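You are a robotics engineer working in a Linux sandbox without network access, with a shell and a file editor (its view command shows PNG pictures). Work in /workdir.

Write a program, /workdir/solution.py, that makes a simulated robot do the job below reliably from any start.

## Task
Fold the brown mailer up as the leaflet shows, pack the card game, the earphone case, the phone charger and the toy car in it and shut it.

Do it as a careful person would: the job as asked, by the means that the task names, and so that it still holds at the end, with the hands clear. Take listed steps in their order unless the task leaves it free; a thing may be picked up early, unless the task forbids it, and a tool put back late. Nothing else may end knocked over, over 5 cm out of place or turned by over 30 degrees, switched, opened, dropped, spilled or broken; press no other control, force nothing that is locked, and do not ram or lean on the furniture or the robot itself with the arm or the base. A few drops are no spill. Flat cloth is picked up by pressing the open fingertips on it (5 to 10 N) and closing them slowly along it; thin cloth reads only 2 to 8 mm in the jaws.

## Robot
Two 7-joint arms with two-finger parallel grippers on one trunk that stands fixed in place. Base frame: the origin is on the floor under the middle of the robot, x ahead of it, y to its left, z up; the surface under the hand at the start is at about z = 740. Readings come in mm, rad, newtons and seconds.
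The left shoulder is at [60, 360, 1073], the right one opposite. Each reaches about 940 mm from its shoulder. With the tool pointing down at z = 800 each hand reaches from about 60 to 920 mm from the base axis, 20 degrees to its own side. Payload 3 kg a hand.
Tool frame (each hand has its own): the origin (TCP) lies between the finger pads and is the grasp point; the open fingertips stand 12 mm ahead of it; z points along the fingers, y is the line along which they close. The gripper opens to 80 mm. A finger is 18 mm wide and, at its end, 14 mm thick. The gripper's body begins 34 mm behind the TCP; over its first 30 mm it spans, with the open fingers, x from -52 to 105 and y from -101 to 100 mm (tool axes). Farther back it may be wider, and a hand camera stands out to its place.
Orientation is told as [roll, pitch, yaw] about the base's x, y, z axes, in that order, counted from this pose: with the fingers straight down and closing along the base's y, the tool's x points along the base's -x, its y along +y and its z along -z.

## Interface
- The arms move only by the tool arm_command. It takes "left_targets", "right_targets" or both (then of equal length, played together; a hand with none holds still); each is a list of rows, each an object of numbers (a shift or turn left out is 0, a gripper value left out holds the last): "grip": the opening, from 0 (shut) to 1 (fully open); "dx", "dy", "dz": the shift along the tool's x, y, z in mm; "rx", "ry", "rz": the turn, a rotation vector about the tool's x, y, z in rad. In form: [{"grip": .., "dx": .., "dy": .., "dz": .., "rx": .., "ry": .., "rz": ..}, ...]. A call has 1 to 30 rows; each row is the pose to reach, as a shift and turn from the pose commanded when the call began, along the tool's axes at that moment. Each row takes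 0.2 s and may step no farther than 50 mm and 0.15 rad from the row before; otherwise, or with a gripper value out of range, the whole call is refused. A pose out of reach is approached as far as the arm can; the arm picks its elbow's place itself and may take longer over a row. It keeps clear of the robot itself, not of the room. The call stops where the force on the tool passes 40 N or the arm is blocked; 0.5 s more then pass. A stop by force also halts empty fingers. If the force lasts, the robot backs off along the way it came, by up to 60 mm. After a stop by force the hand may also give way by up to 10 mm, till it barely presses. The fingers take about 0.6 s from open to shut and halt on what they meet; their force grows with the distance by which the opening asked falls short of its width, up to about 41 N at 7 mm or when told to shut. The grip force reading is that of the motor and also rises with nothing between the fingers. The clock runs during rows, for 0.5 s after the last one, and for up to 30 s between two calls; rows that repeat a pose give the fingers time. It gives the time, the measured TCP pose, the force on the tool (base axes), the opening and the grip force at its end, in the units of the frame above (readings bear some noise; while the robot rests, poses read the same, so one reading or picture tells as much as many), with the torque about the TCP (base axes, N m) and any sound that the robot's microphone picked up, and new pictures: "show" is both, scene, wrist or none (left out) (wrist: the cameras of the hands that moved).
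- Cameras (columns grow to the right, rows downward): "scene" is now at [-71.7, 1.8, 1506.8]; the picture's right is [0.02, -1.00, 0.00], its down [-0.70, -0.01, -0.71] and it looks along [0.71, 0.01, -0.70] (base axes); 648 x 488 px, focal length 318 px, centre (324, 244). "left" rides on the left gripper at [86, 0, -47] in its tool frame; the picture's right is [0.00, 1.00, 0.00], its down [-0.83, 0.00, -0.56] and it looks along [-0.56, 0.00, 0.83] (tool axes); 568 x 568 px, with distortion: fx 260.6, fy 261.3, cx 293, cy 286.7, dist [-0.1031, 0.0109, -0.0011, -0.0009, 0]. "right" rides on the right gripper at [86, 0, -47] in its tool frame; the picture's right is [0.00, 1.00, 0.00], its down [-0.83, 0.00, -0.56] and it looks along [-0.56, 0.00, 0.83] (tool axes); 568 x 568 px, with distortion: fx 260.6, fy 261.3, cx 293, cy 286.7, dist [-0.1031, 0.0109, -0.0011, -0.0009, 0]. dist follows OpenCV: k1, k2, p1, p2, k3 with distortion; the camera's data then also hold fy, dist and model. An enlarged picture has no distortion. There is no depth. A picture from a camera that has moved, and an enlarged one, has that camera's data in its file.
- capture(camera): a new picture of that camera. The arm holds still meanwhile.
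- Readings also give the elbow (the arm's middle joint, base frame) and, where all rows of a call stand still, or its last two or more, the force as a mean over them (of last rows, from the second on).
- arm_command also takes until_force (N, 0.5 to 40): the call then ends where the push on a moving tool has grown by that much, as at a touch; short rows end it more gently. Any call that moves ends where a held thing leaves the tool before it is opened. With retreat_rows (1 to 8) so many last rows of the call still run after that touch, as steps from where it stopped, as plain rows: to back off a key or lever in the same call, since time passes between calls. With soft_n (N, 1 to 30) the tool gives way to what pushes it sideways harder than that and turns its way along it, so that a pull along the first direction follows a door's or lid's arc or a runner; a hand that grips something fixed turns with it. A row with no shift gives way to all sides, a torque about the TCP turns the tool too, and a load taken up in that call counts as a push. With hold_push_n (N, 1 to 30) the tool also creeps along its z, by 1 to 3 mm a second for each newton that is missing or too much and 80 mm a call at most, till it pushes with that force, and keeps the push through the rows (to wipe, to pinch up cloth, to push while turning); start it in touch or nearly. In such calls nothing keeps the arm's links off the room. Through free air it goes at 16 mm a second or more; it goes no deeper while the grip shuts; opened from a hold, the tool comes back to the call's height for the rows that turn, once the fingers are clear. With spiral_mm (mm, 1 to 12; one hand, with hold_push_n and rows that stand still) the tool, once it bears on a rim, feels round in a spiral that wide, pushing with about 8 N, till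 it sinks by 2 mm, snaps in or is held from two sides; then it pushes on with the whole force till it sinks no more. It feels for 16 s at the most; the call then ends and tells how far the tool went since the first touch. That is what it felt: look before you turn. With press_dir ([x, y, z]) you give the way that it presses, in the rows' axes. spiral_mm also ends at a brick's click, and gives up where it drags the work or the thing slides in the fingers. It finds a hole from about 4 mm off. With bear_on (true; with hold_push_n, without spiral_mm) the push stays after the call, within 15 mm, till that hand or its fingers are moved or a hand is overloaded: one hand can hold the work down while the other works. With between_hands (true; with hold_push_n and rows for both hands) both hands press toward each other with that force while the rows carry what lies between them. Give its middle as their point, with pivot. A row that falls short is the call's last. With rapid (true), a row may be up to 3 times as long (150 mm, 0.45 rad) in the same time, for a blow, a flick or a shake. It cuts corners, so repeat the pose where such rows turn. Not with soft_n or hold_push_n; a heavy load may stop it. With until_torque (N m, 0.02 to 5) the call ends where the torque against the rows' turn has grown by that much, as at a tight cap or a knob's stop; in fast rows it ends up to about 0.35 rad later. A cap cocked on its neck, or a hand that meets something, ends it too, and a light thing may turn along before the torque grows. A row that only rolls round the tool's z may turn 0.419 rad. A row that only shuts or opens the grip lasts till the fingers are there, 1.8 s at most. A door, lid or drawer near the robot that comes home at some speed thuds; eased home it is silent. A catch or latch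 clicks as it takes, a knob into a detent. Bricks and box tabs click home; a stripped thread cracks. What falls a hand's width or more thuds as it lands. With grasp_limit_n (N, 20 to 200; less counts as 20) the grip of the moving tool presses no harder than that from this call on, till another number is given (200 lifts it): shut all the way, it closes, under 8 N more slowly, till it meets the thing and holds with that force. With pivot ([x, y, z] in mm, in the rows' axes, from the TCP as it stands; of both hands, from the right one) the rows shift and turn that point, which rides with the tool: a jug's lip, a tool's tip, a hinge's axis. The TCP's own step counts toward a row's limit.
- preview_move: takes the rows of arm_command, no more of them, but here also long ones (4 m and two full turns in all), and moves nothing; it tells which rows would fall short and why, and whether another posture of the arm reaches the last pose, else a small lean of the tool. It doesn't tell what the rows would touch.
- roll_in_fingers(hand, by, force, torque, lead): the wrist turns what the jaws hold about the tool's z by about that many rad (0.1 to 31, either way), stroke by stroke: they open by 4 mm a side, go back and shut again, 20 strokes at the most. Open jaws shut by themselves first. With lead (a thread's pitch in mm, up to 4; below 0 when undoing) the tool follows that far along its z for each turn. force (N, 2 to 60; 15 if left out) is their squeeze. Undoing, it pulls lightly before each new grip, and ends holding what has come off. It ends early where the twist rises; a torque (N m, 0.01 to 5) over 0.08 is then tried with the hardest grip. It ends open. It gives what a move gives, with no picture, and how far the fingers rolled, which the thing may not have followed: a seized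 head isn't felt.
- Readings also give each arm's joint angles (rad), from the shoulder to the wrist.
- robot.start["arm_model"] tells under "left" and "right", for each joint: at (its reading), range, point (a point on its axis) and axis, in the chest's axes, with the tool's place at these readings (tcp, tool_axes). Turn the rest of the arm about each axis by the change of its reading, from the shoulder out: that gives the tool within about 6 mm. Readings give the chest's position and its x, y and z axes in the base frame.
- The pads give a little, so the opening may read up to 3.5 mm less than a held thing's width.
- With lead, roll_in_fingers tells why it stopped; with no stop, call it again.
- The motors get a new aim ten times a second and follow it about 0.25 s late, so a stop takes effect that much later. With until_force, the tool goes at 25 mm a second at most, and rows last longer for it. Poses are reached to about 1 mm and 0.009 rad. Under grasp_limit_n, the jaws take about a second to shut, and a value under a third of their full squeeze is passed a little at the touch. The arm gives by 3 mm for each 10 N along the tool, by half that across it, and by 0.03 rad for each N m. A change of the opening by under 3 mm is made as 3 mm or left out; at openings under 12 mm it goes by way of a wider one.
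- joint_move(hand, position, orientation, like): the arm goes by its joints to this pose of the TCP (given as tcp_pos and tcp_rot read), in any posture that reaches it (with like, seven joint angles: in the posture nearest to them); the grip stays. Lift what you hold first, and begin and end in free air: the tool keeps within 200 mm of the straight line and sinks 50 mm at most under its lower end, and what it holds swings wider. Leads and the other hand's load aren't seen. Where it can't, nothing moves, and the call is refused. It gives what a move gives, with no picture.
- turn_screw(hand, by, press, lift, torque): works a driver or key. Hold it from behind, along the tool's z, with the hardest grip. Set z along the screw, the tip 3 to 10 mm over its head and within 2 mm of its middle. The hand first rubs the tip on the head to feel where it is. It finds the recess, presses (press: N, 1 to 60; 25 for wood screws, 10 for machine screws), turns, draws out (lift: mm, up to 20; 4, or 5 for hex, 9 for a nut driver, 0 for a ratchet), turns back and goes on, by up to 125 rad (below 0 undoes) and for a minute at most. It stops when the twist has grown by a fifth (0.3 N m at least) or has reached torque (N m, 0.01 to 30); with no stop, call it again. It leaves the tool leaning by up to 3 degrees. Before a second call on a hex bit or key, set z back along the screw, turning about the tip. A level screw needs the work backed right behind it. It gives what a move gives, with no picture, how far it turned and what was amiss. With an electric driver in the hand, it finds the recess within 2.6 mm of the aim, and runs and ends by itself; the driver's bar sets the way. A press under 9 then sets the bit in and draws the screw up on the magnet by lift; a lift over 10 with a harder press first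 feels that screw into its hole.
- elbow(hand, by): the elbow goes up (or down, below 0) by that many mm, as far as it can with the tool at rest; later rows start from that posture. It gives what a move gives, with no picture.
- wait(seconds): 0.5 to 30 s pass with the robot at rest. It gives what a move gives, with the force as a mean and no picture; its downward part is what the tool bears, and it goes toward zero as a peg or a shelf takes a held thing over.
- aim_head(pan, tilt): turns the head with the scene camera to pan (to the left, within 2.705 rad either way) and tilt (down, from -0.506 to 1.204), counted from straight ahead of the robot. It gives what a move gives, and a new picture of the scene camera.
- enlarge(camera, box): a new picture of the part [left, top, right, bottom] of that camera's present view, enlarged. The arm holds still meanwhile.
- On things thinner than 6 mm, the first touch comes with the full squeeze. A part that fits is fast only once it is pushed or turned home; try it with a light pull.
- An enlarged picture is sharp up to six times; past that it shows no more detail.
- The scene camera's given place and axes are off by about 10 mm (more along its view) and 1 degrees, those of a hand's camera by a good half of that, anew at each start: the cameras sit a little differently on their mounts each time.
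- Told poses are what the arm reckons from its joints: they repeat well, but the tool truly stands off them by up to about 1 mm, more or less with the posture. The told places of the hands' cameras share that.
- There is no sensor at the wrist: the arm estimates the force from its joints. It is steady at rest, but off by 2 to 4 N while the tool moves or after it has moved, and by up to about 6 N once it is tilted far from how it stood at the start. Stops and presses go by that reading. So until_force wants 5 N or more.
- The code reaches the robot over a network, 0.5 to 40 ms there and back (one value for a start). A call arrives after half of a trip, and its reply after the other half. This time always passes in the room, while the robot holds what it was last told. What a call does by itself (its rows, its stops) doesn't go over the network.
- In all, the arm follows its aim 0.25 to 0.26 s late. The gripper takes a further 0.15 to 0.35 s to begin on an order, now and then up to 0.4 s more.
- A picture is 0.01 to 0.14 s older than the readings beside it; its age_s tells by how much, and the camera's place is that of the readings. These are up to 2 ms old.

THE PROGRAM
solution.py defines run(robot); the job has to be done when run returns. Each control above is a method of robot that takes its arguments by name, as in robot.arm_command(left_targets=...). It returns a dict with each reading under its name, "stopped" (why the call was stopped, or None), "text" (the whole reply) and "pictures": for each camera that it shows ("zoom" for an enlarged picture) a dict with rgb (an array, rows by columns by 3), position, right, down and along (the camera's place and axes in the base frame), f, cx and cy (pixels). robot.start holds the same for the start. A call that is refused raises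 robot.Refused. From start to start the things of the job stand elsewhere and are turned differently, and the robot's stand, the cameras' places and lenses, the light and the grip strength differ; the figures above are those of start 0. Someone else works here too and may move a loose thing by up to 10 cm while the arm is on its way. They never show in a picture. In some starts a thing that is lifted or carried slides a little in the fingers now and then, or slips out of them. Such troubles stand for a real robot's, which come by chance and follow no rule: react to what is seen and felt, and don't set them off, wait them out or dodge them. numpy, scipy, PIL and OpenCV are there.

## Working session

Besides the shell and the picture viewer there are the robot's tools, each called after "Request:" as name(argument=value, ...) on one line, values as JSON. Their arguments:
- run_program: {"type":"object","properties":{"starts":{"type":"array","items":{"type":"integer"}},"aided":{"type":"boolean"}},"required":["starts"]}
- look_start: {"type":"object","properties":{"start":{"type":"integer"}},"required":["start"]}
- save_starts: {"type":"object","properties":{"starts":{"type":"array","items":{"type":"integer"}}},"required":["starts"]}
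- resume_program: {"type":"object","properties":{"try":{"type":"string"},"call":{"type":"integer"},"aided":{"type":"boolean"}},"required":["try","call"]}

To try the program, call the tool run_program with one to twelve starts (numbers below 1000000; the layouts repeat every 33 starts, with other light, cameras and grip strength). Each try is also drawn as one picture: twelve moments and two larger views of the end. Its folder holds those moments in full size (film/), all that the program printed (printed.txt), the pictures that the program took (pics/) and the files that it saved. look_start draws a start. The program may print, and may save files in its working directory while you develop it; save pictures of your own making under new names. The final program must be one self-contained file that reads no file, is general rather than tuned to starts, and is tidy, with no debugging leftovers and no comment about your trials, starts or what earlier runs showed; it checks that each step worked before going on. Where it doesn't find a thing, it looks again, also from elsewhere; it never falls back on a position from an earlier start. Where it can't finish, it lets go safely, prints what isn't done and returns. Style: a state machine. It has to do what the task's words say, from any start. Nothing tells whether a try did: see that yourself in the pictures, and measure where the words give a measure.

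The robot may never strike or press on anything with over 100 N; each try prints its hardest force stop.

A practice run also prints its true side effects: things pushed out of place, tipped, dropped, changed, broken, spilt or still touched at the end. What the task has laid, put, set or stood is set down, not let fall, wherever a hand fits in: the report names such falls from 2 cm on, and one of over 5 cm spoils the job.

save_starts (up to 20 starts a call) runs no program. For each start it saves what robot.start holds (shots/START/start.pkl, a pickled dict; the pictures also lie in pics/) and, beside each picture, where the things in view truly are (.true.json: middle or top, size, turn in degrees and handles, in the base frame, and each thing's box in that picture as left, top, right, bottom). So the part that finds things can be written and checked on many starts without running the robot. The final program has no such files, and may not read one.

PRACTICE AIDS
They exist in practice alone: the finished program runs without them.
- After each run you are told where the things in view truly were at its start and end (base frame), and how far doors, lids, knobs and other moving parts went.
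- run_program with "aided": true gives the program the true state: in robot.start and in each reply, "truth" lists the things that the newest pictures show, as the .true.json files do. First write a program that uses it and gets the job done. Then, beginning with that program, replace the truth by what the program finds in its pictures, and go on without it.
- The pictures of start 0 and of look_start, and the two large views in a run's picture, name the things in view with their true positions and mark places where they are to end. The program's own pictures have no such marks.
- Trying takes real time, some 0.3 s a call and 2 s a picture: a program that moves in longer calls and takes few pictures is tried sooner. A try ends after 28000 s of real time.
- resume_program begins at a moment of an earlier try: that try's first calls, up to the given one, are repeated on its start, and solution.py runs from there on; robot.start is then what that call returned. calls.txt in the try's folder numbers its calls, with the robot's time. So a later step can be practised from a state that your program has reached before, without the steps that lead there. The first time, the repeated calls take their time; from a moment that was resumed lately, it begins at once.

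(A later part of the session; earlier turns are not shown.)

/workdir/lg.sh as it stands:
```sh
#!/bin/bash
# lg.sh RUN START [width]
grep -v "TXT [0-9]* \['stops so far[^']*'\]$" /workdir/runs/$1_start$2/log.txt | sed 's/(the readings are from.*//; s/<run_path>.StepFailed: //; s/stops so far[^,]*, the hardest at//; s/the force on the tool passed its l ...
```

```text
truly, at the end (base frame, mm): brown mailer middle [572.0, 101.0, 741.0], turned -90.0 degrees; brown mailer left wall top middle [571.0, 191.0, 800.0], turned to 82.9 degrees (shut 90.0, open 0.0); brown mailer right wall top middle [572.0, 11.0, 800.0], turned to 81.7 degrees (shut 90.0, open 0.0); brown mailer left lid wing middle [571.0, 178.0, 776.0], turned to 103.2 degrees (shut 90.0, open 0.0); brown mailer left outer wall middle [571.0, 194.0, 771.0], turned to 89.6 degrees (shut 90.0, open 0.0); brown mailer left inner wall middle [571.0, 187.0, 772.0], turned to 96.4 degrees (shut 90.0, open 0.0); brown mailer right lid wing middle [573.0, 23.0, 776.0], turned to 101.1 degrees (shut 90.0, open 0.0); brown mailer right outer wall middle [572.0, 7.0, 771.0], turned to 89.6 degrees (shut 90.0, open 0.0); brown mailer right inner wall middle [572.0, 15.0, 772.0], turned to 97.6 degrees (shut 90.0, open 0.0); brown mailer right front ear middle [540.0, 11.0, 770.0], turned to 89.5 degrees (shut 90.0, open 0.0); brown mailer lid middle [572.0, 101.0, 797.0], turned to 91.2 degrees (shut 90.0, open 0.0); lost property tray middle [631.0, -137.0, 748.0], turned 130.0 degrees; brown mailer back wall middle [628.0, 101.0, 771.0], turned to 91.2 degrees (shut 90.0, open 0.0); brown mailer front wall middle [515.0, 101.0, 770.0], turned to 89.2 degrees (shut 90.0, open 0.0); brown mailer tuck flap middle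 [518.0, 101.0, 769.0], turned to 88.4 degrees (shut 90.0, open 0.0)
truly, parts that move: brown mailer back wall turns from 90 (shut) to 0 (open) degrees: -0 at the start, -0 to 148.6 on the way, 91.2 at the end; brown mailer front wall turns from 90 (shut) to 0 (open) degrees: 0 at the start, 0 to 140.8 on the way, 89.2 at the end; brown mailer right outer wall turns from 90 (shut) to 0 (open) degrees: -0 at the start, -0 to 89.8 on the way, 89.6 at the end; brown mailer right back ear turns from 90 (shut) to 0 (open) degrees: 0 at the start, -29.6 to 172 on the way, 89.5 at the end; brown mailer left outer wall turns from 90 (shut) to 0 (open) degrees: -0 at the start, -1.3 to 90.4 on the way, 89.6 at the end; brown mailer right front ear turns from 90 (shut) to 0 (open) degrees: -0 at the start, -12.4 to 172 on the way, 89.5 at the end; brown mailer right wall top turns from 90 (shut) to 0 (open) degrees: 0 at the start, 0 to 89.5 on the way, 81.7 at the end; brown mailer left back ear turns from 90 (shut) to 0 (open) degrees: 0 at the start, -29.6 to 164.5 on the way, 89.5 at the end
Trouble with packing the four things: a finger came down on the earphone case or its neighbour
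The mailer is folded, packed and shut.

start 47: the program ran to its end; ended at 442 s after 247 calls; force stops 0; side effects: none; picture: runs/049_start47/film.png
truly, at the start (base frame, mm): brown mailer middle [544.0, 226.0, 741.0], turned -76.0 degrees; card game middle [674.0, -169.0, 753.0], turned -42.0 degrees; brown mailer inside top [548.0, 227.0, 743.0], turned -76.0 degrees; earphone case middle [609.0, -123.0, 755.0], turned 49.0 degrees; phone charger middle [548.0, -198.0, 755.0], turned 43.0 degrees; toy car middle [613.0, -251.0, 754.0], turned 59.0 degrees; brown mailer front wall middle [461.0, 206.0, 741.0], turned to 0.0 degrees (shut 90.0, open 0.0); brown mailer right front ear middle [489.0, 95.0, 741.0], turned to -0.0 degrees (shut 90.0, open 0.0); brown mailer right outer wall middle [573.0, 107.0, 741.0], turned to -0.0 degrees (shut 90.0, open 0.0); lost property tray middle [611.0, -187.0, 748.0], turned -37.0 degrees; brown mailer back wall middle [627.0, 246.0, 741.0], turned to -0.0 degrees (shut 90.0, open 0.0); brown mailer left front ear middle [435.0, 318.0, 741.0], turned to -0.0 degrees (shut 90.0, open 0.0); brown mailer right wall top middle [580.0, 76.0, 741.0], turned to 0.0 degrees (shut 90.0, open 0.0); brown mailer left outer wall middle [515.0, 345.0, 741.0], turned to -0.0 degrees (shut 90.0, open 0.0); brown mailer right back ear middle [653.0, 134.0, 741.0], turned to 0.0 degrees (shut 90.0, open 0.0); brown mailer right inner wall middle [588.0, 45.0, 741.0], turned to 0.0 degrees (shut 90.0, open 0.0)
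truly, at the end (base frame, mm): brown mailer middle [557.0, 139.0, 741.0], turned -89.0 degrees; brown mailer right wall top middle [560.0, 49.0, 800.0], turned to 82.5 degrees (shut 90.0, open 0.0); brown mailer left wall top middle [555.0, 229.0, 800.0], turned to 82.9 degrees (shut 90.0, open 0.0); brown mailer right lid wing middle [560.0, 61.0, 776.0], turned to 101.1 degrees (shut 90.0, open 0.0); brown mailer right outer wall middle [560.0, 45.0, 771.0], turned to 89.6 degrees (shut 90.0, open 0.0); brown mailer left lid wing middle [556.0, 216.0, 776.0], turned to 103.2 degrees (shut 90.0, open 0.0); brown mailer right inner wall middle [560.0, 53.0, 772.0], turned to 96.7 degrees (shut 90.0, open 0.0); brown mailer left outer wall middle [555.0, 232.0, 771.0], turned to 89.6 degrees (shut 90.0, open 0.0); brown mailer left inner wall middle [555.0, 225.0, 772.0], turned to 96.3 degrees (shut 90.0, open 0.0); brown mailer right front ear middle [528.0, 48.0, 769.0], turned to 89.5 degrees (shut 90.0, open 0.0); brown mailer lid middle [558.0, 139.0, 797.0], turned to 91.3 degrees (shut 90.0, open 0.0); brown mailer front wall middle [501.0, 138.0, 770.0], turned to 89.3 degrees (shut 90.0, open 0.0); brown mailer tuck flap middle [504.0, 138.0, 769.0], turned to 88.3 degrees (shut 90.0, open 0.0); brown mailer back wall middle [613.0, 140.0, 771.0], turned to 91.1 degrees (shut 90.0, open 0.0); lost property tray middle [611.0, -187.0, 748.0], turned -37.0 degrees
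truly, parts that move: brown mailer front wall turns from 90 (shut) to 0 (open) degrees: 0 at the start, 0 to 141.9 on the way, 89.3 at the end; brown mailer right front ear turns from 90 (shut) to 0 (open) degrees: -0 at the start, -14.9 to 172 on the way, 89.5 at the end; brown mailer right outer wall turns from 90 (shut) to 0 (open) degrees: -0 at the start, -0 to 90 on the way, 89.6 at the end; brown mailer back wall turns from 90 (shut) to 0 (open) degrees: -0 at the start, -0 to 150.4 on the way, 91.1 at the end; brown mailer left front ear turns from 90 (shut) to 0 (open) degrees: -0 at the start, -14.9 to 172 on the way, 89.5 at the end; brown mailer right wall top turns from 90 (shut) to 0 (open) degrees: 0 at the start, 0 to 86.8 on the way, 82.5 at the end; brown mailer left outer wall turns from 90 (shut) to 0 (open) degrees: -0 at the start, -0.7 to 90.4 on the way, 89.6 at the end; brown mailer right back ear turns from 90 (shut) to 0 (open) degrees: 0 at the start, -37.1 to 172 on the way, 89.5 at the end
The mailer is folded, packed and shut.

start 48: the program ran to its end; ended at 470 s after 251 calls; force stops 1, the hardest at 40 N; side effects: none; picture: runs/049_start48/film.png
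truly, at the start (base frame, mm): brown mailer middle [569.0, 243.0, 741.0], turned -57.0 degrees; card game middle [641.0, -118.0, 753.0], turned -10.0 degrees; brown mailer inside top [572.0, 246.0, 743.0], turned -57.0 degrees; earphone case middle [561.0, -113.0, 755.0], turned 81.0 degrees; phone charger middle [549.0, -209.0, 755.0], turned 75.0 degrees; toy car middle [632.0, -220.0, 754.0], turned 91.0 degrees; lost property tray middle [596.0, -167.0, 748.0], turned -5.0 degrees; brown mailer front wall middle [497.0, 197.0, 741.0], turned to 0.0 degrees (shut 90.0, open 0.0); brown mailer right front ear middle [560.0, 101.0, 741.0], turned to -0.0 degrees (shut 90.0, open 0.0); brown mailer left front ear middle [436.0, 294.0, 741.0], turned to -0.0 degrees (shut 90.0, open 0.0); brown mailer right outer wall middle [635.0, 141.0, 741.0], turned to -0.0 degrees (shut 90.0, open 0.0); brown mailer left outer wall middle [502.0, 346.0, 741.0], turned to -0.0 degrees (shut 90.0, open 0.0); brown mailer right wall top middle [653.0, 113.0, 741.0], turned to 0.0 degrees (shut 90.0, open 0.0); brown mailer back wall middle [641.0, 290.0, 741.0], turned to -0.0 degrees (shut 90.0, open 0.0); brown mailer left wall top middle [485.0, 373.0, 741.0], turned to 0.0 degrees (shut 90.0, open 0.0); brown mailer right inner wall middle [670.0, 87.0, 741.0], turned to 0.0 degrees (shut 90.0, open 0.0)
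truly, at the end (base frame, mm): brown mailer middle [567.0, 139.0, 741.0], turned -93.0 degrees; brown mailer left wall top middle [571.0, 229.0, 800.0], turned to 83.3 degrees (shut 90.0, open 0.0); brown mailer right wall top middle [562.0, 49.0, 800.0], turned to 84.4 degrees (shut 90.0, open 0.0); brown mailer right lid wing middle [563.0, 61.0, 776.0], turned to 101.2 degrees (shut 90.0, open 0.0); brown mailer left lid wing middle [571.0, 216.0, 776.0], turned to 103.2 degrees (shut 90.0, open 0.0); brown mailer right outer wall middle [562.0, 46.0, 771.0], turned to 89.5 degrees (shut 90.0, open 0.0); brown mailer left outer wall middle [572.0, 232.0, 771.0], turned to 89.6 degrees (shut 90.0, open 0.0); brown mailer left inner wall middle [571.0, 225.0, 772.0], turned to 95.9 degrees (shut 90.0, open 0.0); brown mailer right inner wall middle [562.0, 53.0, 772.0], turned to 94.8 degrees (shut 90.0, open 0.0); brown mailer right front ear middle [530.0, 51.0, 770.0], turned to 89.5 degrees (shut 90.0, open 0.0); brown mailer lid middle [567.0, 139.0, 797.0], turned to 91.2 degrees (shut 90.0, open 0.0); brown mailer back wall middle [623.0, 136.0, 771.0], turned to 91.2 degrees (shut 90.0, open 0.0); brown mailer front wall middle [510.0, 142.0, 770.0], turned to 89.2 degrees (shut 90.0, open 0.0); brown mailer tuck flap middle [513.0, 142.0, 769.0], turned to 88.3 degrees (shut 90.0, open 0.0); lost property tray middle [596.0, -167.0, 748.0], turned -5.0 degrees
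truly, parts that move: brown mailer front wall turns from 90 (shut) to 0 (open) degrees: 0 at the start, 0 to 138.5 on the way, 89.2 at the end; brown mailer right front ear turns from 90 (shut) to 0 (open) degrees: -0 at the start, -7.7 to 172 on the way, 89.5 at the end; brown mailer left front ear turns from 90 (shut) to 0 (open) degrees: -0 at the start, -7.7 to 172 on the way, 89.5 at the end; brown mailer right outer wall turns from 90 (shut) to 0 (open) degrees: -0 at the start, -0 to 90.3 on the way, 89.5 at the end; brown mailer left outer wall turns from 90 (shut) to 0 (open) degrees: -0 at the start, -0.8 to 90.1 on the way, 89.6 at the end; brown mailer right wall top turns from 90 (shut) to 0 (open) degrees: 0 at the start, 0 to 90.4 on the way, 84.4 at the end; brown mailer back wall turns from 90 (shut) to 0 (open) degrees: -0 at the start, -0 to 155.8 on the way, 91.2 at the end; brown mailer left wall top turns from 90 (shut) to 0 (open) degrees: 0 at the start, 0 to 85.2 on the way, 83.3 at the end
The mailer is folded, packed and shut.

start 50: the program ran to its end; ended at 447 s after 240 calls; force stops 0; side effects: none; picture: runs/049_start50/film.png
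truly, at the start (base frame, mm): brown mailer middle [599.0, 222.0, 741.0], turned -44.0 degrees; card game middle [701.0, -237.0, 753.0], turned -176.0 degrees; brown mailer inside top [601.0, 225.0, 743.0], turned -44.0 degrees; earphone case middle [780.0, -222.0, 755.0], turned -85.0 degrees; phone charger middle [767.0, -126.0, 755.0], turned -91.0 degrees; toy car middle [684.0, -136.0, 754.0], turned -75.0 degrees; lost property tray middle [732.0, -179.0, 748.0], turned -171.0 degrees; brown mailer left outer wall middle [510.0, 307.0, 741.0], turned to -0.0 degrees (shut 90.0, open 0.0); brown mailer left back ear middle [573.0, 363.0, 741.0], turned to 0.0 degrees (shut 90.0, open 0.0); brown mailer left wall top middle [486.0, 329.0, 741.0], turned to 0.0 degrees (shut 90.0, open 0.0); brown mailer back wall middle [658.0, 285.0, 741.0], turned to -0.0 degrees (shut 90.0, open 0.0); brown mailer left inner wall middle [463.0, 351.0, 741.0], turned to 0.0 degrees (shut 90.0, open 0.0); brown mailer left front ear middle [457.0, 241.0, 741.0], turned to -0.0 degrees (shut 90.0, open 0.0); brown mailer front wall middle [540.0, 161.0, 741.0], turned to 0.0 degrees (shut 90.0, open 0.0); brown mailer left lid wing middle [641.0, 417.0, 741.0], turned to 0.0 degrees (shut 90.0, open 0.0); brown mailer lid middle [715.0, 345.0, 741.0], turned to -0.0 degrees (shut 90.0, open 0.0)
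truly, at the end (base frame, mm): brown mailer middle [567.0, 102.0, 741.0], turned -90.0 degrees; brown mailer right wall top middle [566.0, 12.0, 800.0], turned to 81.4 degrees (shut 90.0, open 0.0); brown mailer left wall top middle [567.0, 192.0, 800.0], turned to 82.7 degrees (shut 90.0, open 0.0); brown mailer right lid wing middle [567.0, 24.0, 776.0], turned to 101.1 degrees (shut 90.0, open 0.0); brown mailer left lid wing middle [568.0, 179.0, 776.0], turned to 103.2 degrees (shut 90.0, open 0.0); brown mailer right outer wall middle [566.0, 9.0, 771.0], turned to 89.6 degrees (shut 90.0, open 0.0); brown mailer left outer wall middle [567.0, 196.0, 771.0], turned to 89.6 degrees (shut 90.0, open 0.0); brown mailer right inner wall middle [566.0, 16.0, 772.0], turned to 97.9 degrees (shut 90.0, open 0.0); brown mailer left inner wall middle [567.0, 189.0, 772.0], turned to 96.5 degrees (shut 90.0, open 0.0); brown mailer lid middle [567.0, 102.0, 797.0], turned to 91.4 degrees (shut 90.0, open 0.0); brown mailer back wall middle [623.0, 102.0, 771.0], turned to 91.0 degrees (shut 90.0, open 0.0); brown mailer front wall middle [510.0, 102.0, 770.0], turned to 89.3 degrees (shut 90.0, open 0.0); brown mailer tuck flap middle [513.0, 102.0, 769.0], turned to 88.1 degrees (shut 90.0, open 0.0); lost property tray middle [732.0, -179.0, 748.0], turned -171.0 degrees
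truly, parts that move: brown mailer left outer wall turns from 90 (shut) to 0 (open) degrees: -0 at the start, -1.8 to 90.4 on the way, 89.6 at the end; brown mailer left back ear turns from 90 (shut) to 0 (open) degrees: 0 at the start, -42.5 to 171.2 on the way, 89.5 at the end; brown mailer left wall top turns from 90 (shut) to 0 (open) degrees: 0 at the start, 0 to 85.2 on the way, 82.7 at the end; brown mailer back wall turns from 90 (shut) to 0 (open) degrees: -0 at the start, -0 to 151.7 on the way, 91 at the end; brown mailer left inner wall turns from 90 (shut) to 0 (open) degrees: 0 at the start, 0 to 108.7 on the way, 96.5 at the end; brown mailer left front ear turns from 90 (shut) to 0 (open) degrees: -0 at the start, -15 to 172 on the way, 89.5 at the end; brown mailer front wall turns from 90 (shut) to 0 (open) degrees: 0 at the start, 0 to 142 on the way, 89.3 at the end; brown mailer left lid wing turns from 90 (shut) to 0 (open) degrees: 0 at the start, 0 to 172 on the way, 103.2 at the end
The mailer is folded, packed and shut.

start 51: the program ran to its end; ended at 467 s after 256 calls; force stops 0; side effects: none; picture: runs/049_start51/film.png
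truly, at the start (base frame, mm): brown mailer middle [639.0, 239.0, 741.0], turned -70.0 degrees; card game middle [708.0, -209.0, 753.0], turned -150.0 degrees; brown mailer inside top [643.0, 241.0, 743.0], turned -70.0 degrees; earphone case middle [772.0, -162.0, 755.0], turned -59.0 degrees; phone charger middle [720.0, -81.0, 755.0], turned -65.0 degrees; toy car middle [649.0, -125.0, 754.0], turned -49.0 degrees; lost property tray middle [711.0, -144.0, 748.0], turned -145.0 degrees; brown mailer front wall middle [559.0, 210.0, 741.0], turned to 0.0 degrees (shut 90.0, open 0.0); brown mailer left outer wall middle [597.0, 354.0, 741.0], turned to -0.0 degrees (shut 90.0, open 0.0); brown mailer left front ear middle [521.0, 318.0, 741.0], turned to -0.0 degrees (shut 90.0, open 0.0); brown mailer back wall middle [720.0, 269.0, 741.0], turned to -0.0 degrees (shut 90.0, open 0.0); brown mailer left wall top middle [586.0, 385.0, 741.0], turned to 0.0 degrees (shut 90.0, open 0.0); brown mailer left back ear middle [679.0, 376.0, 741.0], turned to 0.0 degrees (shut 90.0, open 0.0); brown mailer left inner wall middle [575.0, 414.0, 741.0], turned to 0.0 degrees (shut 90.0, open 0.0); brown mailer right outer wall middle [682.0, 124.0, 741.0], turned to -0.0 degrees (shut 90.0, open 0.0); brown mailer right front ear middle [600.0, 102.0, 741.0], turned to -0.0 degrees (shut 90.0, open 0.0)
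truly, at the end (base frame, mm): brown mailer middle [564.0, 101.0, 741.0], turned -91.0 degrees; brown mailer left wall top middle [566.0, 191.0, 800.0], turned to 83.0 degrees (shut 90.0, open 0.0); brown mailer right wall top middle [562.0, 11.0, 800.0], turned to 81.4 degrees (shut 90.0, open 0.0); brown mailer left lid wing middle [566.0, 178.0, 776.0], turned to 103.2 degrees (shut 90.0, open 0.0); brown mailer left outer wall middle [566.0, 194.0, 771.0], turned to 89.6 degrees (shut 90.0, open 0.0); brown mailer right lid wing middle [563.0, 23.0, 776.0], turned to 101.2 degrees (shut 90.0, open 0.0); brown mailer left inner wall middle [566.0, 187.0, 772.0], turned to 96.2 degrees (shut 90.0, open 0.0); brown mailer right outer wall middle [562.0, 7.0, 771.0], turned to 89.6 degrees (shut 90.0, open 0.0); brown mailer right inner wall middle [562.0, 14.0, 772.0], turned to 97.8 degrees (shut 90.0, open 0.0); brown mailer right front ear middle [530.0, 11.0, 770.0], turned to 89.5 degrees (shut 90.0, open 0.0); brown mailer lid middle [564.0, 101.0, 797.0], turned to 91.2 degrees (shut 90.0, open 0.0); brown mailer back wall middle [620.0, 100.0, 771.0], turned to 91.2 degrees (shut 90.0, open 0.0); brown mailer front wall middle [507.0, 102.0, 770.0], turned to 89.2 degrees (shut 90.0, open 0.0); brown mailer tuck flap middle [510.0, 102.0, 769.0], turned to 88.3 degrees (shut 90.0, open 0.0); lost property tray middle [711.0, -144.0, 748.0], turned -145.0 degrees
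truly, parts that move: brown mailer front wall turns from 90 (shut) to 0 (open) degrees: 0 at the start, 0 to 142 on the way, 89.2 at the end; brown mailer left outer wall turns from 90 (shut) to 0 (open) degrees: -0 at the start, -1.8 to 90.2 on the way, 89.6 at the end; brown mailer left front ear turns from 90 (shut) to 0 (open) degrees: -0 at the start, -16 to 172 on the way, 89.5 at the end; brown mailer back wall turns from 90 (shut) to 0 (open) degrees: -0 at the start, -0 to 148.3 on the way, 91.2 at the end; brown mailer left wall top turns from 90 (shut) to 0 (open) degrees: 0 at the start, 0 to 83.4 on the way, 83 at the end; brown mailer left back ear turns from 90 (shut) to 0 (open) degrees: 0 at the start, -28.2 to 166.5 on the way, 89.5 at the end; brown mailer left inner wall turns from 90 (shut) to 0 (open) degrees: 0 at the start, 0 to 110.8 on the way, 96.2 at the end; brown mailer right outer wall turns from 90 (shut) to 0 (open) degrees: -0 at the start, -0 to 89.9 on the way, 89.6 at the end
The mailer is folded, packed and shut.

start 52: the program ran to its end; ended at 502 s after 279 calls; force stops 0; side effects: none; picture: runs/049_start52/film.png
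truly, at the start (base frame, mm): brown mailer middle [589.0, 134.0, 741.0], turned 39.0 degrees; card game middle [652.0, -182.0, 753.0], turned -15.0 degrees; brown mailer inside top [586.0, 137.0, 743.0], turned 39.0 degrees; earphone case middle [572.0, -171.0, 755.0], turned 76.0 degrees; phone charger middle [553.0, -265.0, 755.0], turned 70.0 degrees; toy car middle [635.0, -283.0, 754.0], turned 86.0 degrees; lost property tray middle [604.0, -227.0, 748.0], turned -10.0 degrees; brown mailer back wall middle [535.0, 200.0, 741.0], turned to -0.0 degrees (shut 90.0, open 0.0); brown mailer right back ear middle [626.0, 271.0, 741.0], turned to 0.0 degrees (shut 90.0, open 0.0); brown mailer lid middle [483.0, 266.0, 741.0], turned to -0.0 degrees (shut 90.0, open 0.0); brown mailer right outer wall middle [684.0, 210.0, 741.0], turned to -0.0 degrees (shut 90.0, open 0.0); brown mailer right lid wing middle [563.0, 331.0, 741.0], turned to 0.0 degrees (shut 90.0, open 0.0); brown mailer left back ear middle [446.0, 127.0, 741.0], turned to 0.0 degrees (shut 90.0, open 0.0); brown mailer right wall top middle [710.0, 230.0, 741.0], turned to 0.0 degrees (shut 90.0, open 0.0); brown mailer front wall middle [642.0, 67.0, 741.0], turned to 0.0 degrees (shut 90.0, open 0.0); brown mailer left outer wall middle [493.0, 57.0, 741.0], turned to -0.0 degrees (shut 90.0, open 0.0)
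truly, at the end (base frame, mm): brown mailer middle [567.0, 98.0, 741.0], turned -90.0 degrees; brown mailer right wall top middle [567.0, 7.0, 800.0], turned to 85.2 degrees (shut 90.0, open 0.0); brown mailer left wall top middle [566.0, 188.0, 800.0], turned to 81.6 degrees (shut 90.0, open 0.0); brown mailer right lid wing middle [568.0, 20.0, 776.0], turned to 101.8 degrees (shut 90.0, open 0.0); brown mailer right outer wall middle [567.0, 4.0, 771.0], turned to 89.5 degrees (shut 90.0, open 0.0); brown mailer right inner wall middle [567.0, 11.0, 772.0], turned to 94.1 degrees (shut 90.0, open 0.0); brown mailer left lid wing middle [567.0, 175.0, 776.0], turned to 103.2 degrees (shut 90.0, open 0.0); brown mailer left outer wall middle [566.0, 191.0, 771.0], turned to 89.6 degrees (shut 90.0, open 0.0); brown mailer left inner wall middle [566.0, 184.0, 772.0], turned to 97.6 degrees (shut 90.0, open 0.0); brown mailer lid middle [567.0, 98.0, 797.0], turned to 91.5 degrees (shut 90.0, open 0.0); brown mailer back wall middle [623.0, 98.0, 771.0], turned to 91.0 degrees (shut 90.0, open 0.0); brown mailer front wall middle [510.0, 97.0, 770.0], turned to 89.4 degrees (shut 90.0, open 0.0); brown mailer tuck flap middle [513.0, 97.0, 769.0], turned to 88.1 degrees (shut 90.0, open 0.0); lost property tray middle [603.0, -227.0, 748.0], turned -9.0 degrees
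truly, parts that move: brown mailer back wall turns from 90 (shut) to 0 (open) degrees: -0 at the start, -0 to 148.5 on the way, 91 at the end; brown mailer right back ear turns from 90 (shut) to 0 (open) degrees: 0 at the start, -29.1 to 172 on the way, 89.5 at the end; brown mailer lid turns from 90 (shut) to 0 (open) degrees: -0 at the start, -18.2 to 91.5 on the way, 91.5 at the end; brown mailer right outer wall turns from 90 (shut) to 0 (open) degrees: -0 at the start, -0 to 89.9 on the way, 89.5 at the end; brown mailer right lid wing turns from 90 (shut) to 0 (open) degrees: 0 at the start, -0.9 to 172 on the way, 101.8 at the end; brown mailer left back ear turns from 90 (shut) to 0 (open) degrees: 0 at the start, -29.1 to 164.6 on the way, 89.5 at the end; brown mailer right wall top turns from 90 (shut) to 0 (open) degrees: 0 at the start, 0 to 90.4 on the way, 85.2 at the end; brown mailer front wall turns from 90 (shut) to 0 (open) degrees: 0 at the start, 0 to 142.3 on the way, 89.4 at the end
Trouble with packing the four things: the phone charger is not between the fingers
Trouble with packing the four things: the toy car is not between the fingers
The mailer is folded, packed and shut.

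start 33: the program ran to its end; ended at 533 s after 300 calls; force stops 0; side effects: none; picture: runs/049_start33/film.png
truly, at the start (base frame, mm): brown mailer middle [711.0, 263.0, 741.0], turned 32.0 degrees; card game middle [751.0, -189.0, 753.0], turned -34.0 degrees; brown mailer inside top [709.0, 267.0, 743.0], turned 32.0 degrees; earphone case middle [680.0, -151.0, 755.0], turned 57.0 degrees; phone charger middle [630.0, -234.0, 755.0], turned 51.0 degrees; toy car middle [701.0, -278.0, 754.0], turned 67.0 degrees; brown mailer left back ear middle [569.0, 273.0, 741.0], turned to 0.0 degrees (shut 90.0, open 0.0); brown mailer left wall top middle [581.0, 180.0, 741.0], turned to 0.0 degrees (shut 90.0, open 0.0); brown mailer left outer wall middle [608.0, 198.0, 741.0], turned to -0.0 degrees (shut 90.0, open 0.0); brown mailer left inner wall middle [554.0, 163.0, 741.0], turned to 0.0 degrees (shut 90.0, open 0.0); brown mailer left lid wing middle [533.0, 352.0, 741.0], turned to 0.0 degrees (shut 90.0, open 0.0); brown mailer back wall middle [665.0, 336.0, 741.0], turned to -0.0 degrees (shut 90.0, open 0.0); brown mailer left front ear middle [660.0, 131.0, 741.0], turned to -0.0 degrees (shut 90.0, open 0.0); brown mailer lid middle [620.0, 406.0, 741.0], turned to -0.0 degrees (shut 90.0, open 0.0); lost property tray middle [691.0, -215.0, 748.0], turned -29.0 degrees; brown mailer front wall middle [757.0, 191.0, 741.0], turned to 0.0 degrees (shut 90.0, open 0.0)
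truly, at the end (base frame, mm): brown mailer middle [578.0, 126.0, 741.0], turned -88.0 degrees; brown mailer lid middle [578.0, 126.0, 797.0], turned to 91.5 degrees (shut 90.0, open 0.0); brown mailer front wall middle [521.0, 124.0, 770.0], turned to 89.3 degrees (shut 90.0, open 0.0); brown mailer tuck flap middle [524.0, 124.0, 769.0], turned to 88.1 degrees (shut 90.0, open 0.0); brown mailer right wall top middle [580.0, 36.0, 800.0], turned to 81.8 degrees (shut 90.0, open 0.0); brown mailer right lid wing middle [581.0, 48.0, 776.0], turned to 100.9 degrees (shut 90.0, open 0.0); brown mailer right front ear middle [548.0, 35.0, 769.0], turned to 89.5 degrees (shut 90.0, open 0.0); brown mailer left wall top middle [575.0, 216.0, 800.0], turned to 82.7 degrees (shut 90.0, open 0.0); brown mailer right inner wall middle [580.0, 40.0, 772.0], turned to 97.5 degrees (shut 90.0, open 0.0); brown mailer left lid wing middle [576.0, 203.0, 776.0], turned to 103.1 degrees (shut 90.0, open 0.0); brown mailer left front ear middle [543.0, 215.0, 769.0], turned to 89.5 degrees (shut 90.0, open 0.0); brown mailer right outer wall middle [580.0, 33.0, 771.0], turned to 89.6 degrees (shut 90.0, open 0.0); brown mailer left inner wall middle [575.0, 212.0, 772.0], turned to 96.5 degrees (shut 90.0, open 0.0); brown mailer back wall middle [634.0, 128.0, 771.0], turned to 90.9 degrees (shut 90.0, open 0.0); brown mailer left outer wall middle [575.0, 220.0, 771.0], turned to 89.6 degrees (shut 90.0, open 0.0); lost property tray middle [691.0, -215.0, 748.0], turned -29.0 degrees
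truly, parts that move: brown mailer left back ear turns from 90 (shut) to 0 (open) degrees: 0 at the start, -41.3 to 172 on the way, 89.5 at the end; brown mailer left wall top turns from 90 (shut) to 0 (open) degrees: 0 at the start, 0 to 86.1 on the way, 82.7 at the end; brown mailer left outer wall turns from 90 (shut) to 0 (open) degrees: -0 at the start, -1.5 to 90.4 on the way, 89.6 at the end; brown mailer left inner wall turns from 90 (shut) to 0 (open) degrees: 0 at the start, 0 to 106.7 on the way, 96.5 at the end; brown mailer left lid wing turns from 90 (shut) to 0 (open) degrees: 0 at the start, 0 to 172 on the way, 103.1 at the end; brown mailer back wall turns from 90 (shut) to 0 (open) degrees: -0 at the start, -0 to 151.5 on the way, 90.9 at the end; brown mailer left front ear turns from 90 (shut) to 0 (open) degrees: -0 at the start, -13.4 to 172 on the way, 89.5 at the end; brown mailer lid turns from 90 (shut) to 0 (open) degrees: -0 at the start, -17.7 to 91.5 on the way, 91.5 at the end
Trouble with pressing the lid home: the lid does not stay shut
Trouble with folding the lid's wings: the jaws did not close on the front wall
Trouble with folding the lid's wings: the jaws did not close on the front wall
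Trouble with folding the lid's wings: the jaws did not close on the front wall
Trouble with folding the lid's wings: the jaws did not close on the front wall
Trouble with folding the lid's wings: the jaws did not close on the front wall
Not done: folding the lid's wings, shutting the lid, pressing the lid home
```

```bash
cd /workdir; cp solution.py solution_049.py; ./lg.sh 049 33 200 | sed -n '/^SHUT/,$p' | head -24; grep -h "leant\|out of reach\|limit at" runs/049_start*/log.txt | cut -c1-150; for s in 7 37 39 44 45 46 47 48 50 51 52; do echo -n "$s: "; grep "look #" runs/049_start$s/log.txt | tail -1 | cut -c1-150; done
```

```text
SHUT 4 #222 t411
    clamp_wings #225 t418 g7/6 Lwi=172 lid=-15 Rwi=172 x=587 y=122 yaw=-90
    fold_tuck #232 t437 g62/39 Lwi=103 lid=3 Rwi=101 tuck=105 x=590 y=122 yaw=-89
    lower_lid #237 t451 g70/64 Lwi=103 lid=91 Rwi=101 tuck=88 x=584 y=123 yaw=-89
    look #242 t456 ok 0.76 cpu0.7 Lwi=103 lid=91 Rwi=101 tuck=88 x=584 y=123 yaw=-89 | ERR 0.2 -0.0 -0.0 lid=-74 tuck=-33
PRESS 4 #242 t456
    FAILED the lid does not stay shut
    failed #243 t456 g80/80 Lwi=103 lid=91 Rwi=101 tuck=88 x=584 y=123 yaw=-89
    look #250 t461 ok 0.73 cpu0.8 Lwi=103 lid=91 Rwi=101 tuck=88 x=584 y=123 yaw=-89 | ERR 0.3 -0.4 -0.0 lid=-73 tuck=-33
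WINGS 4 #250 t461
    station [590.1 100.  -90. ] tray [ 689.7 -215.3  150.8]
    FAILED the jaws did not close on the front wall
    failed #254 t469 g80/0 Lwi=103 lid=91 Rwi=101 tuck=88 x=580 y=125 yaw=-89
    look #261 t477 ok 0.76 cpu0.1 Lwi=103 lid=91 Rwi=101 tuck=88 x=580 y=124 yaw=-88 | ERR 0.8 -0.2 -0.4 lid=-75 tuck=-34
WINGS 4 #261 t477
    station [590.1 100.  -90. ] tray [ 689.7 -215.3  150.8]
    FAILED the jaws did not close on the front wall
    failed #265 t484 g80/0 Lwi=103 lid=91 Rwi=101 tuck=88 x=578 y=126 yaw=-88
    look #272 t491 ok 0.75 cpu1.0 Lwi=103 lid=91 Rwi=101 tuck=88 x=578 y=125 yaw=-88 | ERR 1.0 -0.7 -0.3 lid=-75 tuck=-34
WINGS 4 #272 t491
    station [590.1 100.  -90. ] tray [ 689.7 -215.3  150.8]
    FAILED the jaws did not close on the front wall
    failed #276 t499 g80/0 Lwi=103 lid=91 Rwi=101 tilt=5 tuck=88 x=577 y=125 yaw=-89
    look #283 t506 ok 0.74 cpu0.9 Lwi=103 lid=91 Rwi=101 tuck=88 x=576 y=124 yaw=-88 | ERR 0.6 0.4 -0.1 lid=-75 tuck=-34
      TXT 36 ['stopped in row 7 (left hand): the force on the tool passed its limit at 40 N']
      TXT 180 ['left hand out of reach, approached as far as the arm can: row 6 (row 6: the arm is stretched; short by 6.0 mm and 0.0 rad)']
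      TXT 182 ['left hand out of reach, approached as far as the arm can: row 1 (row 1: the arm is stretched; short by 7.0 mm and 0.0 rad)']
7:     look #281 t503 ok 0.81 cpu0.7 Lwi=103 lid=91 Rwi=101 tuck=88 x=589 y=124 yaw=-88 | ERR 0.6 -0.6 0.1 
37:     look #237 t435 ok 0.99 cpu0.7 Lwi=103 lid=91 Rwi=101 tuck=88 x=568 y=173 yaw=-90 | ERR 0.7 -0.6 0.3 Rinwa=6 Rto=-6
39:     look #248 t452 ok 0.96 cpu0.6 Lwi=103 lid=91 Rwi=101 tuck=88 x=556 y=158 yaw=-84 | ERR -0.2 -0.7 -0.8 Rinwa=7 Rto=-6
44:     look #254 t469 ok 0.99 cpu0.6 Lwi=103 lid=92 Rwi=101 tuck=88 x=568 y=100 yaw=-89 | ERR 0.5 -0.3 -0.1 
45:     look #247 t443 ok 0.99 cpu0.7 Lwi=103 lid=91 Rwi=101 tuck=88 x=568 y=183 yaw=-89 | ERR -0.4 1.2 0.5 
46:     look #272 t480 ok 0.90 cpu0.7 Lwi=103 lid=91 Rwi=101 tuck=88 x=572 y=101 yaw=-90 | ERR -0.8 -0.3 0.2 
47:     look #247 t441 ok 1.00 cpu0.7 Lwi=103 lid=91 Rwi=101 tuck=88 x=557 y=139 yaw=-89 | ERR 0.3 -0.3 0.5 
48:     look #251 t469 ok 0.99 cpu0.7 Lwi=103 lid=91 Rwi=101 tuck=88 x=567 y=139 yaw=-93 | ERR -0.5 -0.4 0.1 
50:     look #240 t446 ok 0.99 cpu0.7 Lwi=103 lid=91 Rwi=101 tuck=88 x=567 y=102 yaw=-90 | ERR 0.1 0.0 -0.2 
51:     look #256 t466 ok 0.96 cpu0.7 Lwi=103 lid=91 Rwi=101 tuck=88 x=564 y=101 yaw=-91 | ERR -0.9 0.2 0.1 
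52:     look #279 t502 ok 0.99 cpu0.7 Lwi=103 lid=92 Rwi=102 tuck=88 x=567 y=98 yaw=-90 | ERR -0.4 -0.7 0.3 
```

```bash
cd /workdir && wc -l src/*.py && ls runs | tail -30
```

```text
  157 src/a_geometry.py
  258 src/b_vision.py
  173 src/c_arms.py
  452 src/d_moves.py
  139 src/e_plan.py
  521 src/f_job.py
  121 src/z_dev.py
 1821 total
043_start35
043_start40
043_start41
043_start42
043_start43
043_start49
043_start7
044_start0
044_start3
045_start36
045_start37
045_start39
045_start40
045_start42
045_start7
046_start39
047_start39
048_start39
049_start33
049_start37
049_start39
049_start44
049_start45
049_start46
049_start47
049_start48
049_start50
049_start51
049_start52
049_start7
```

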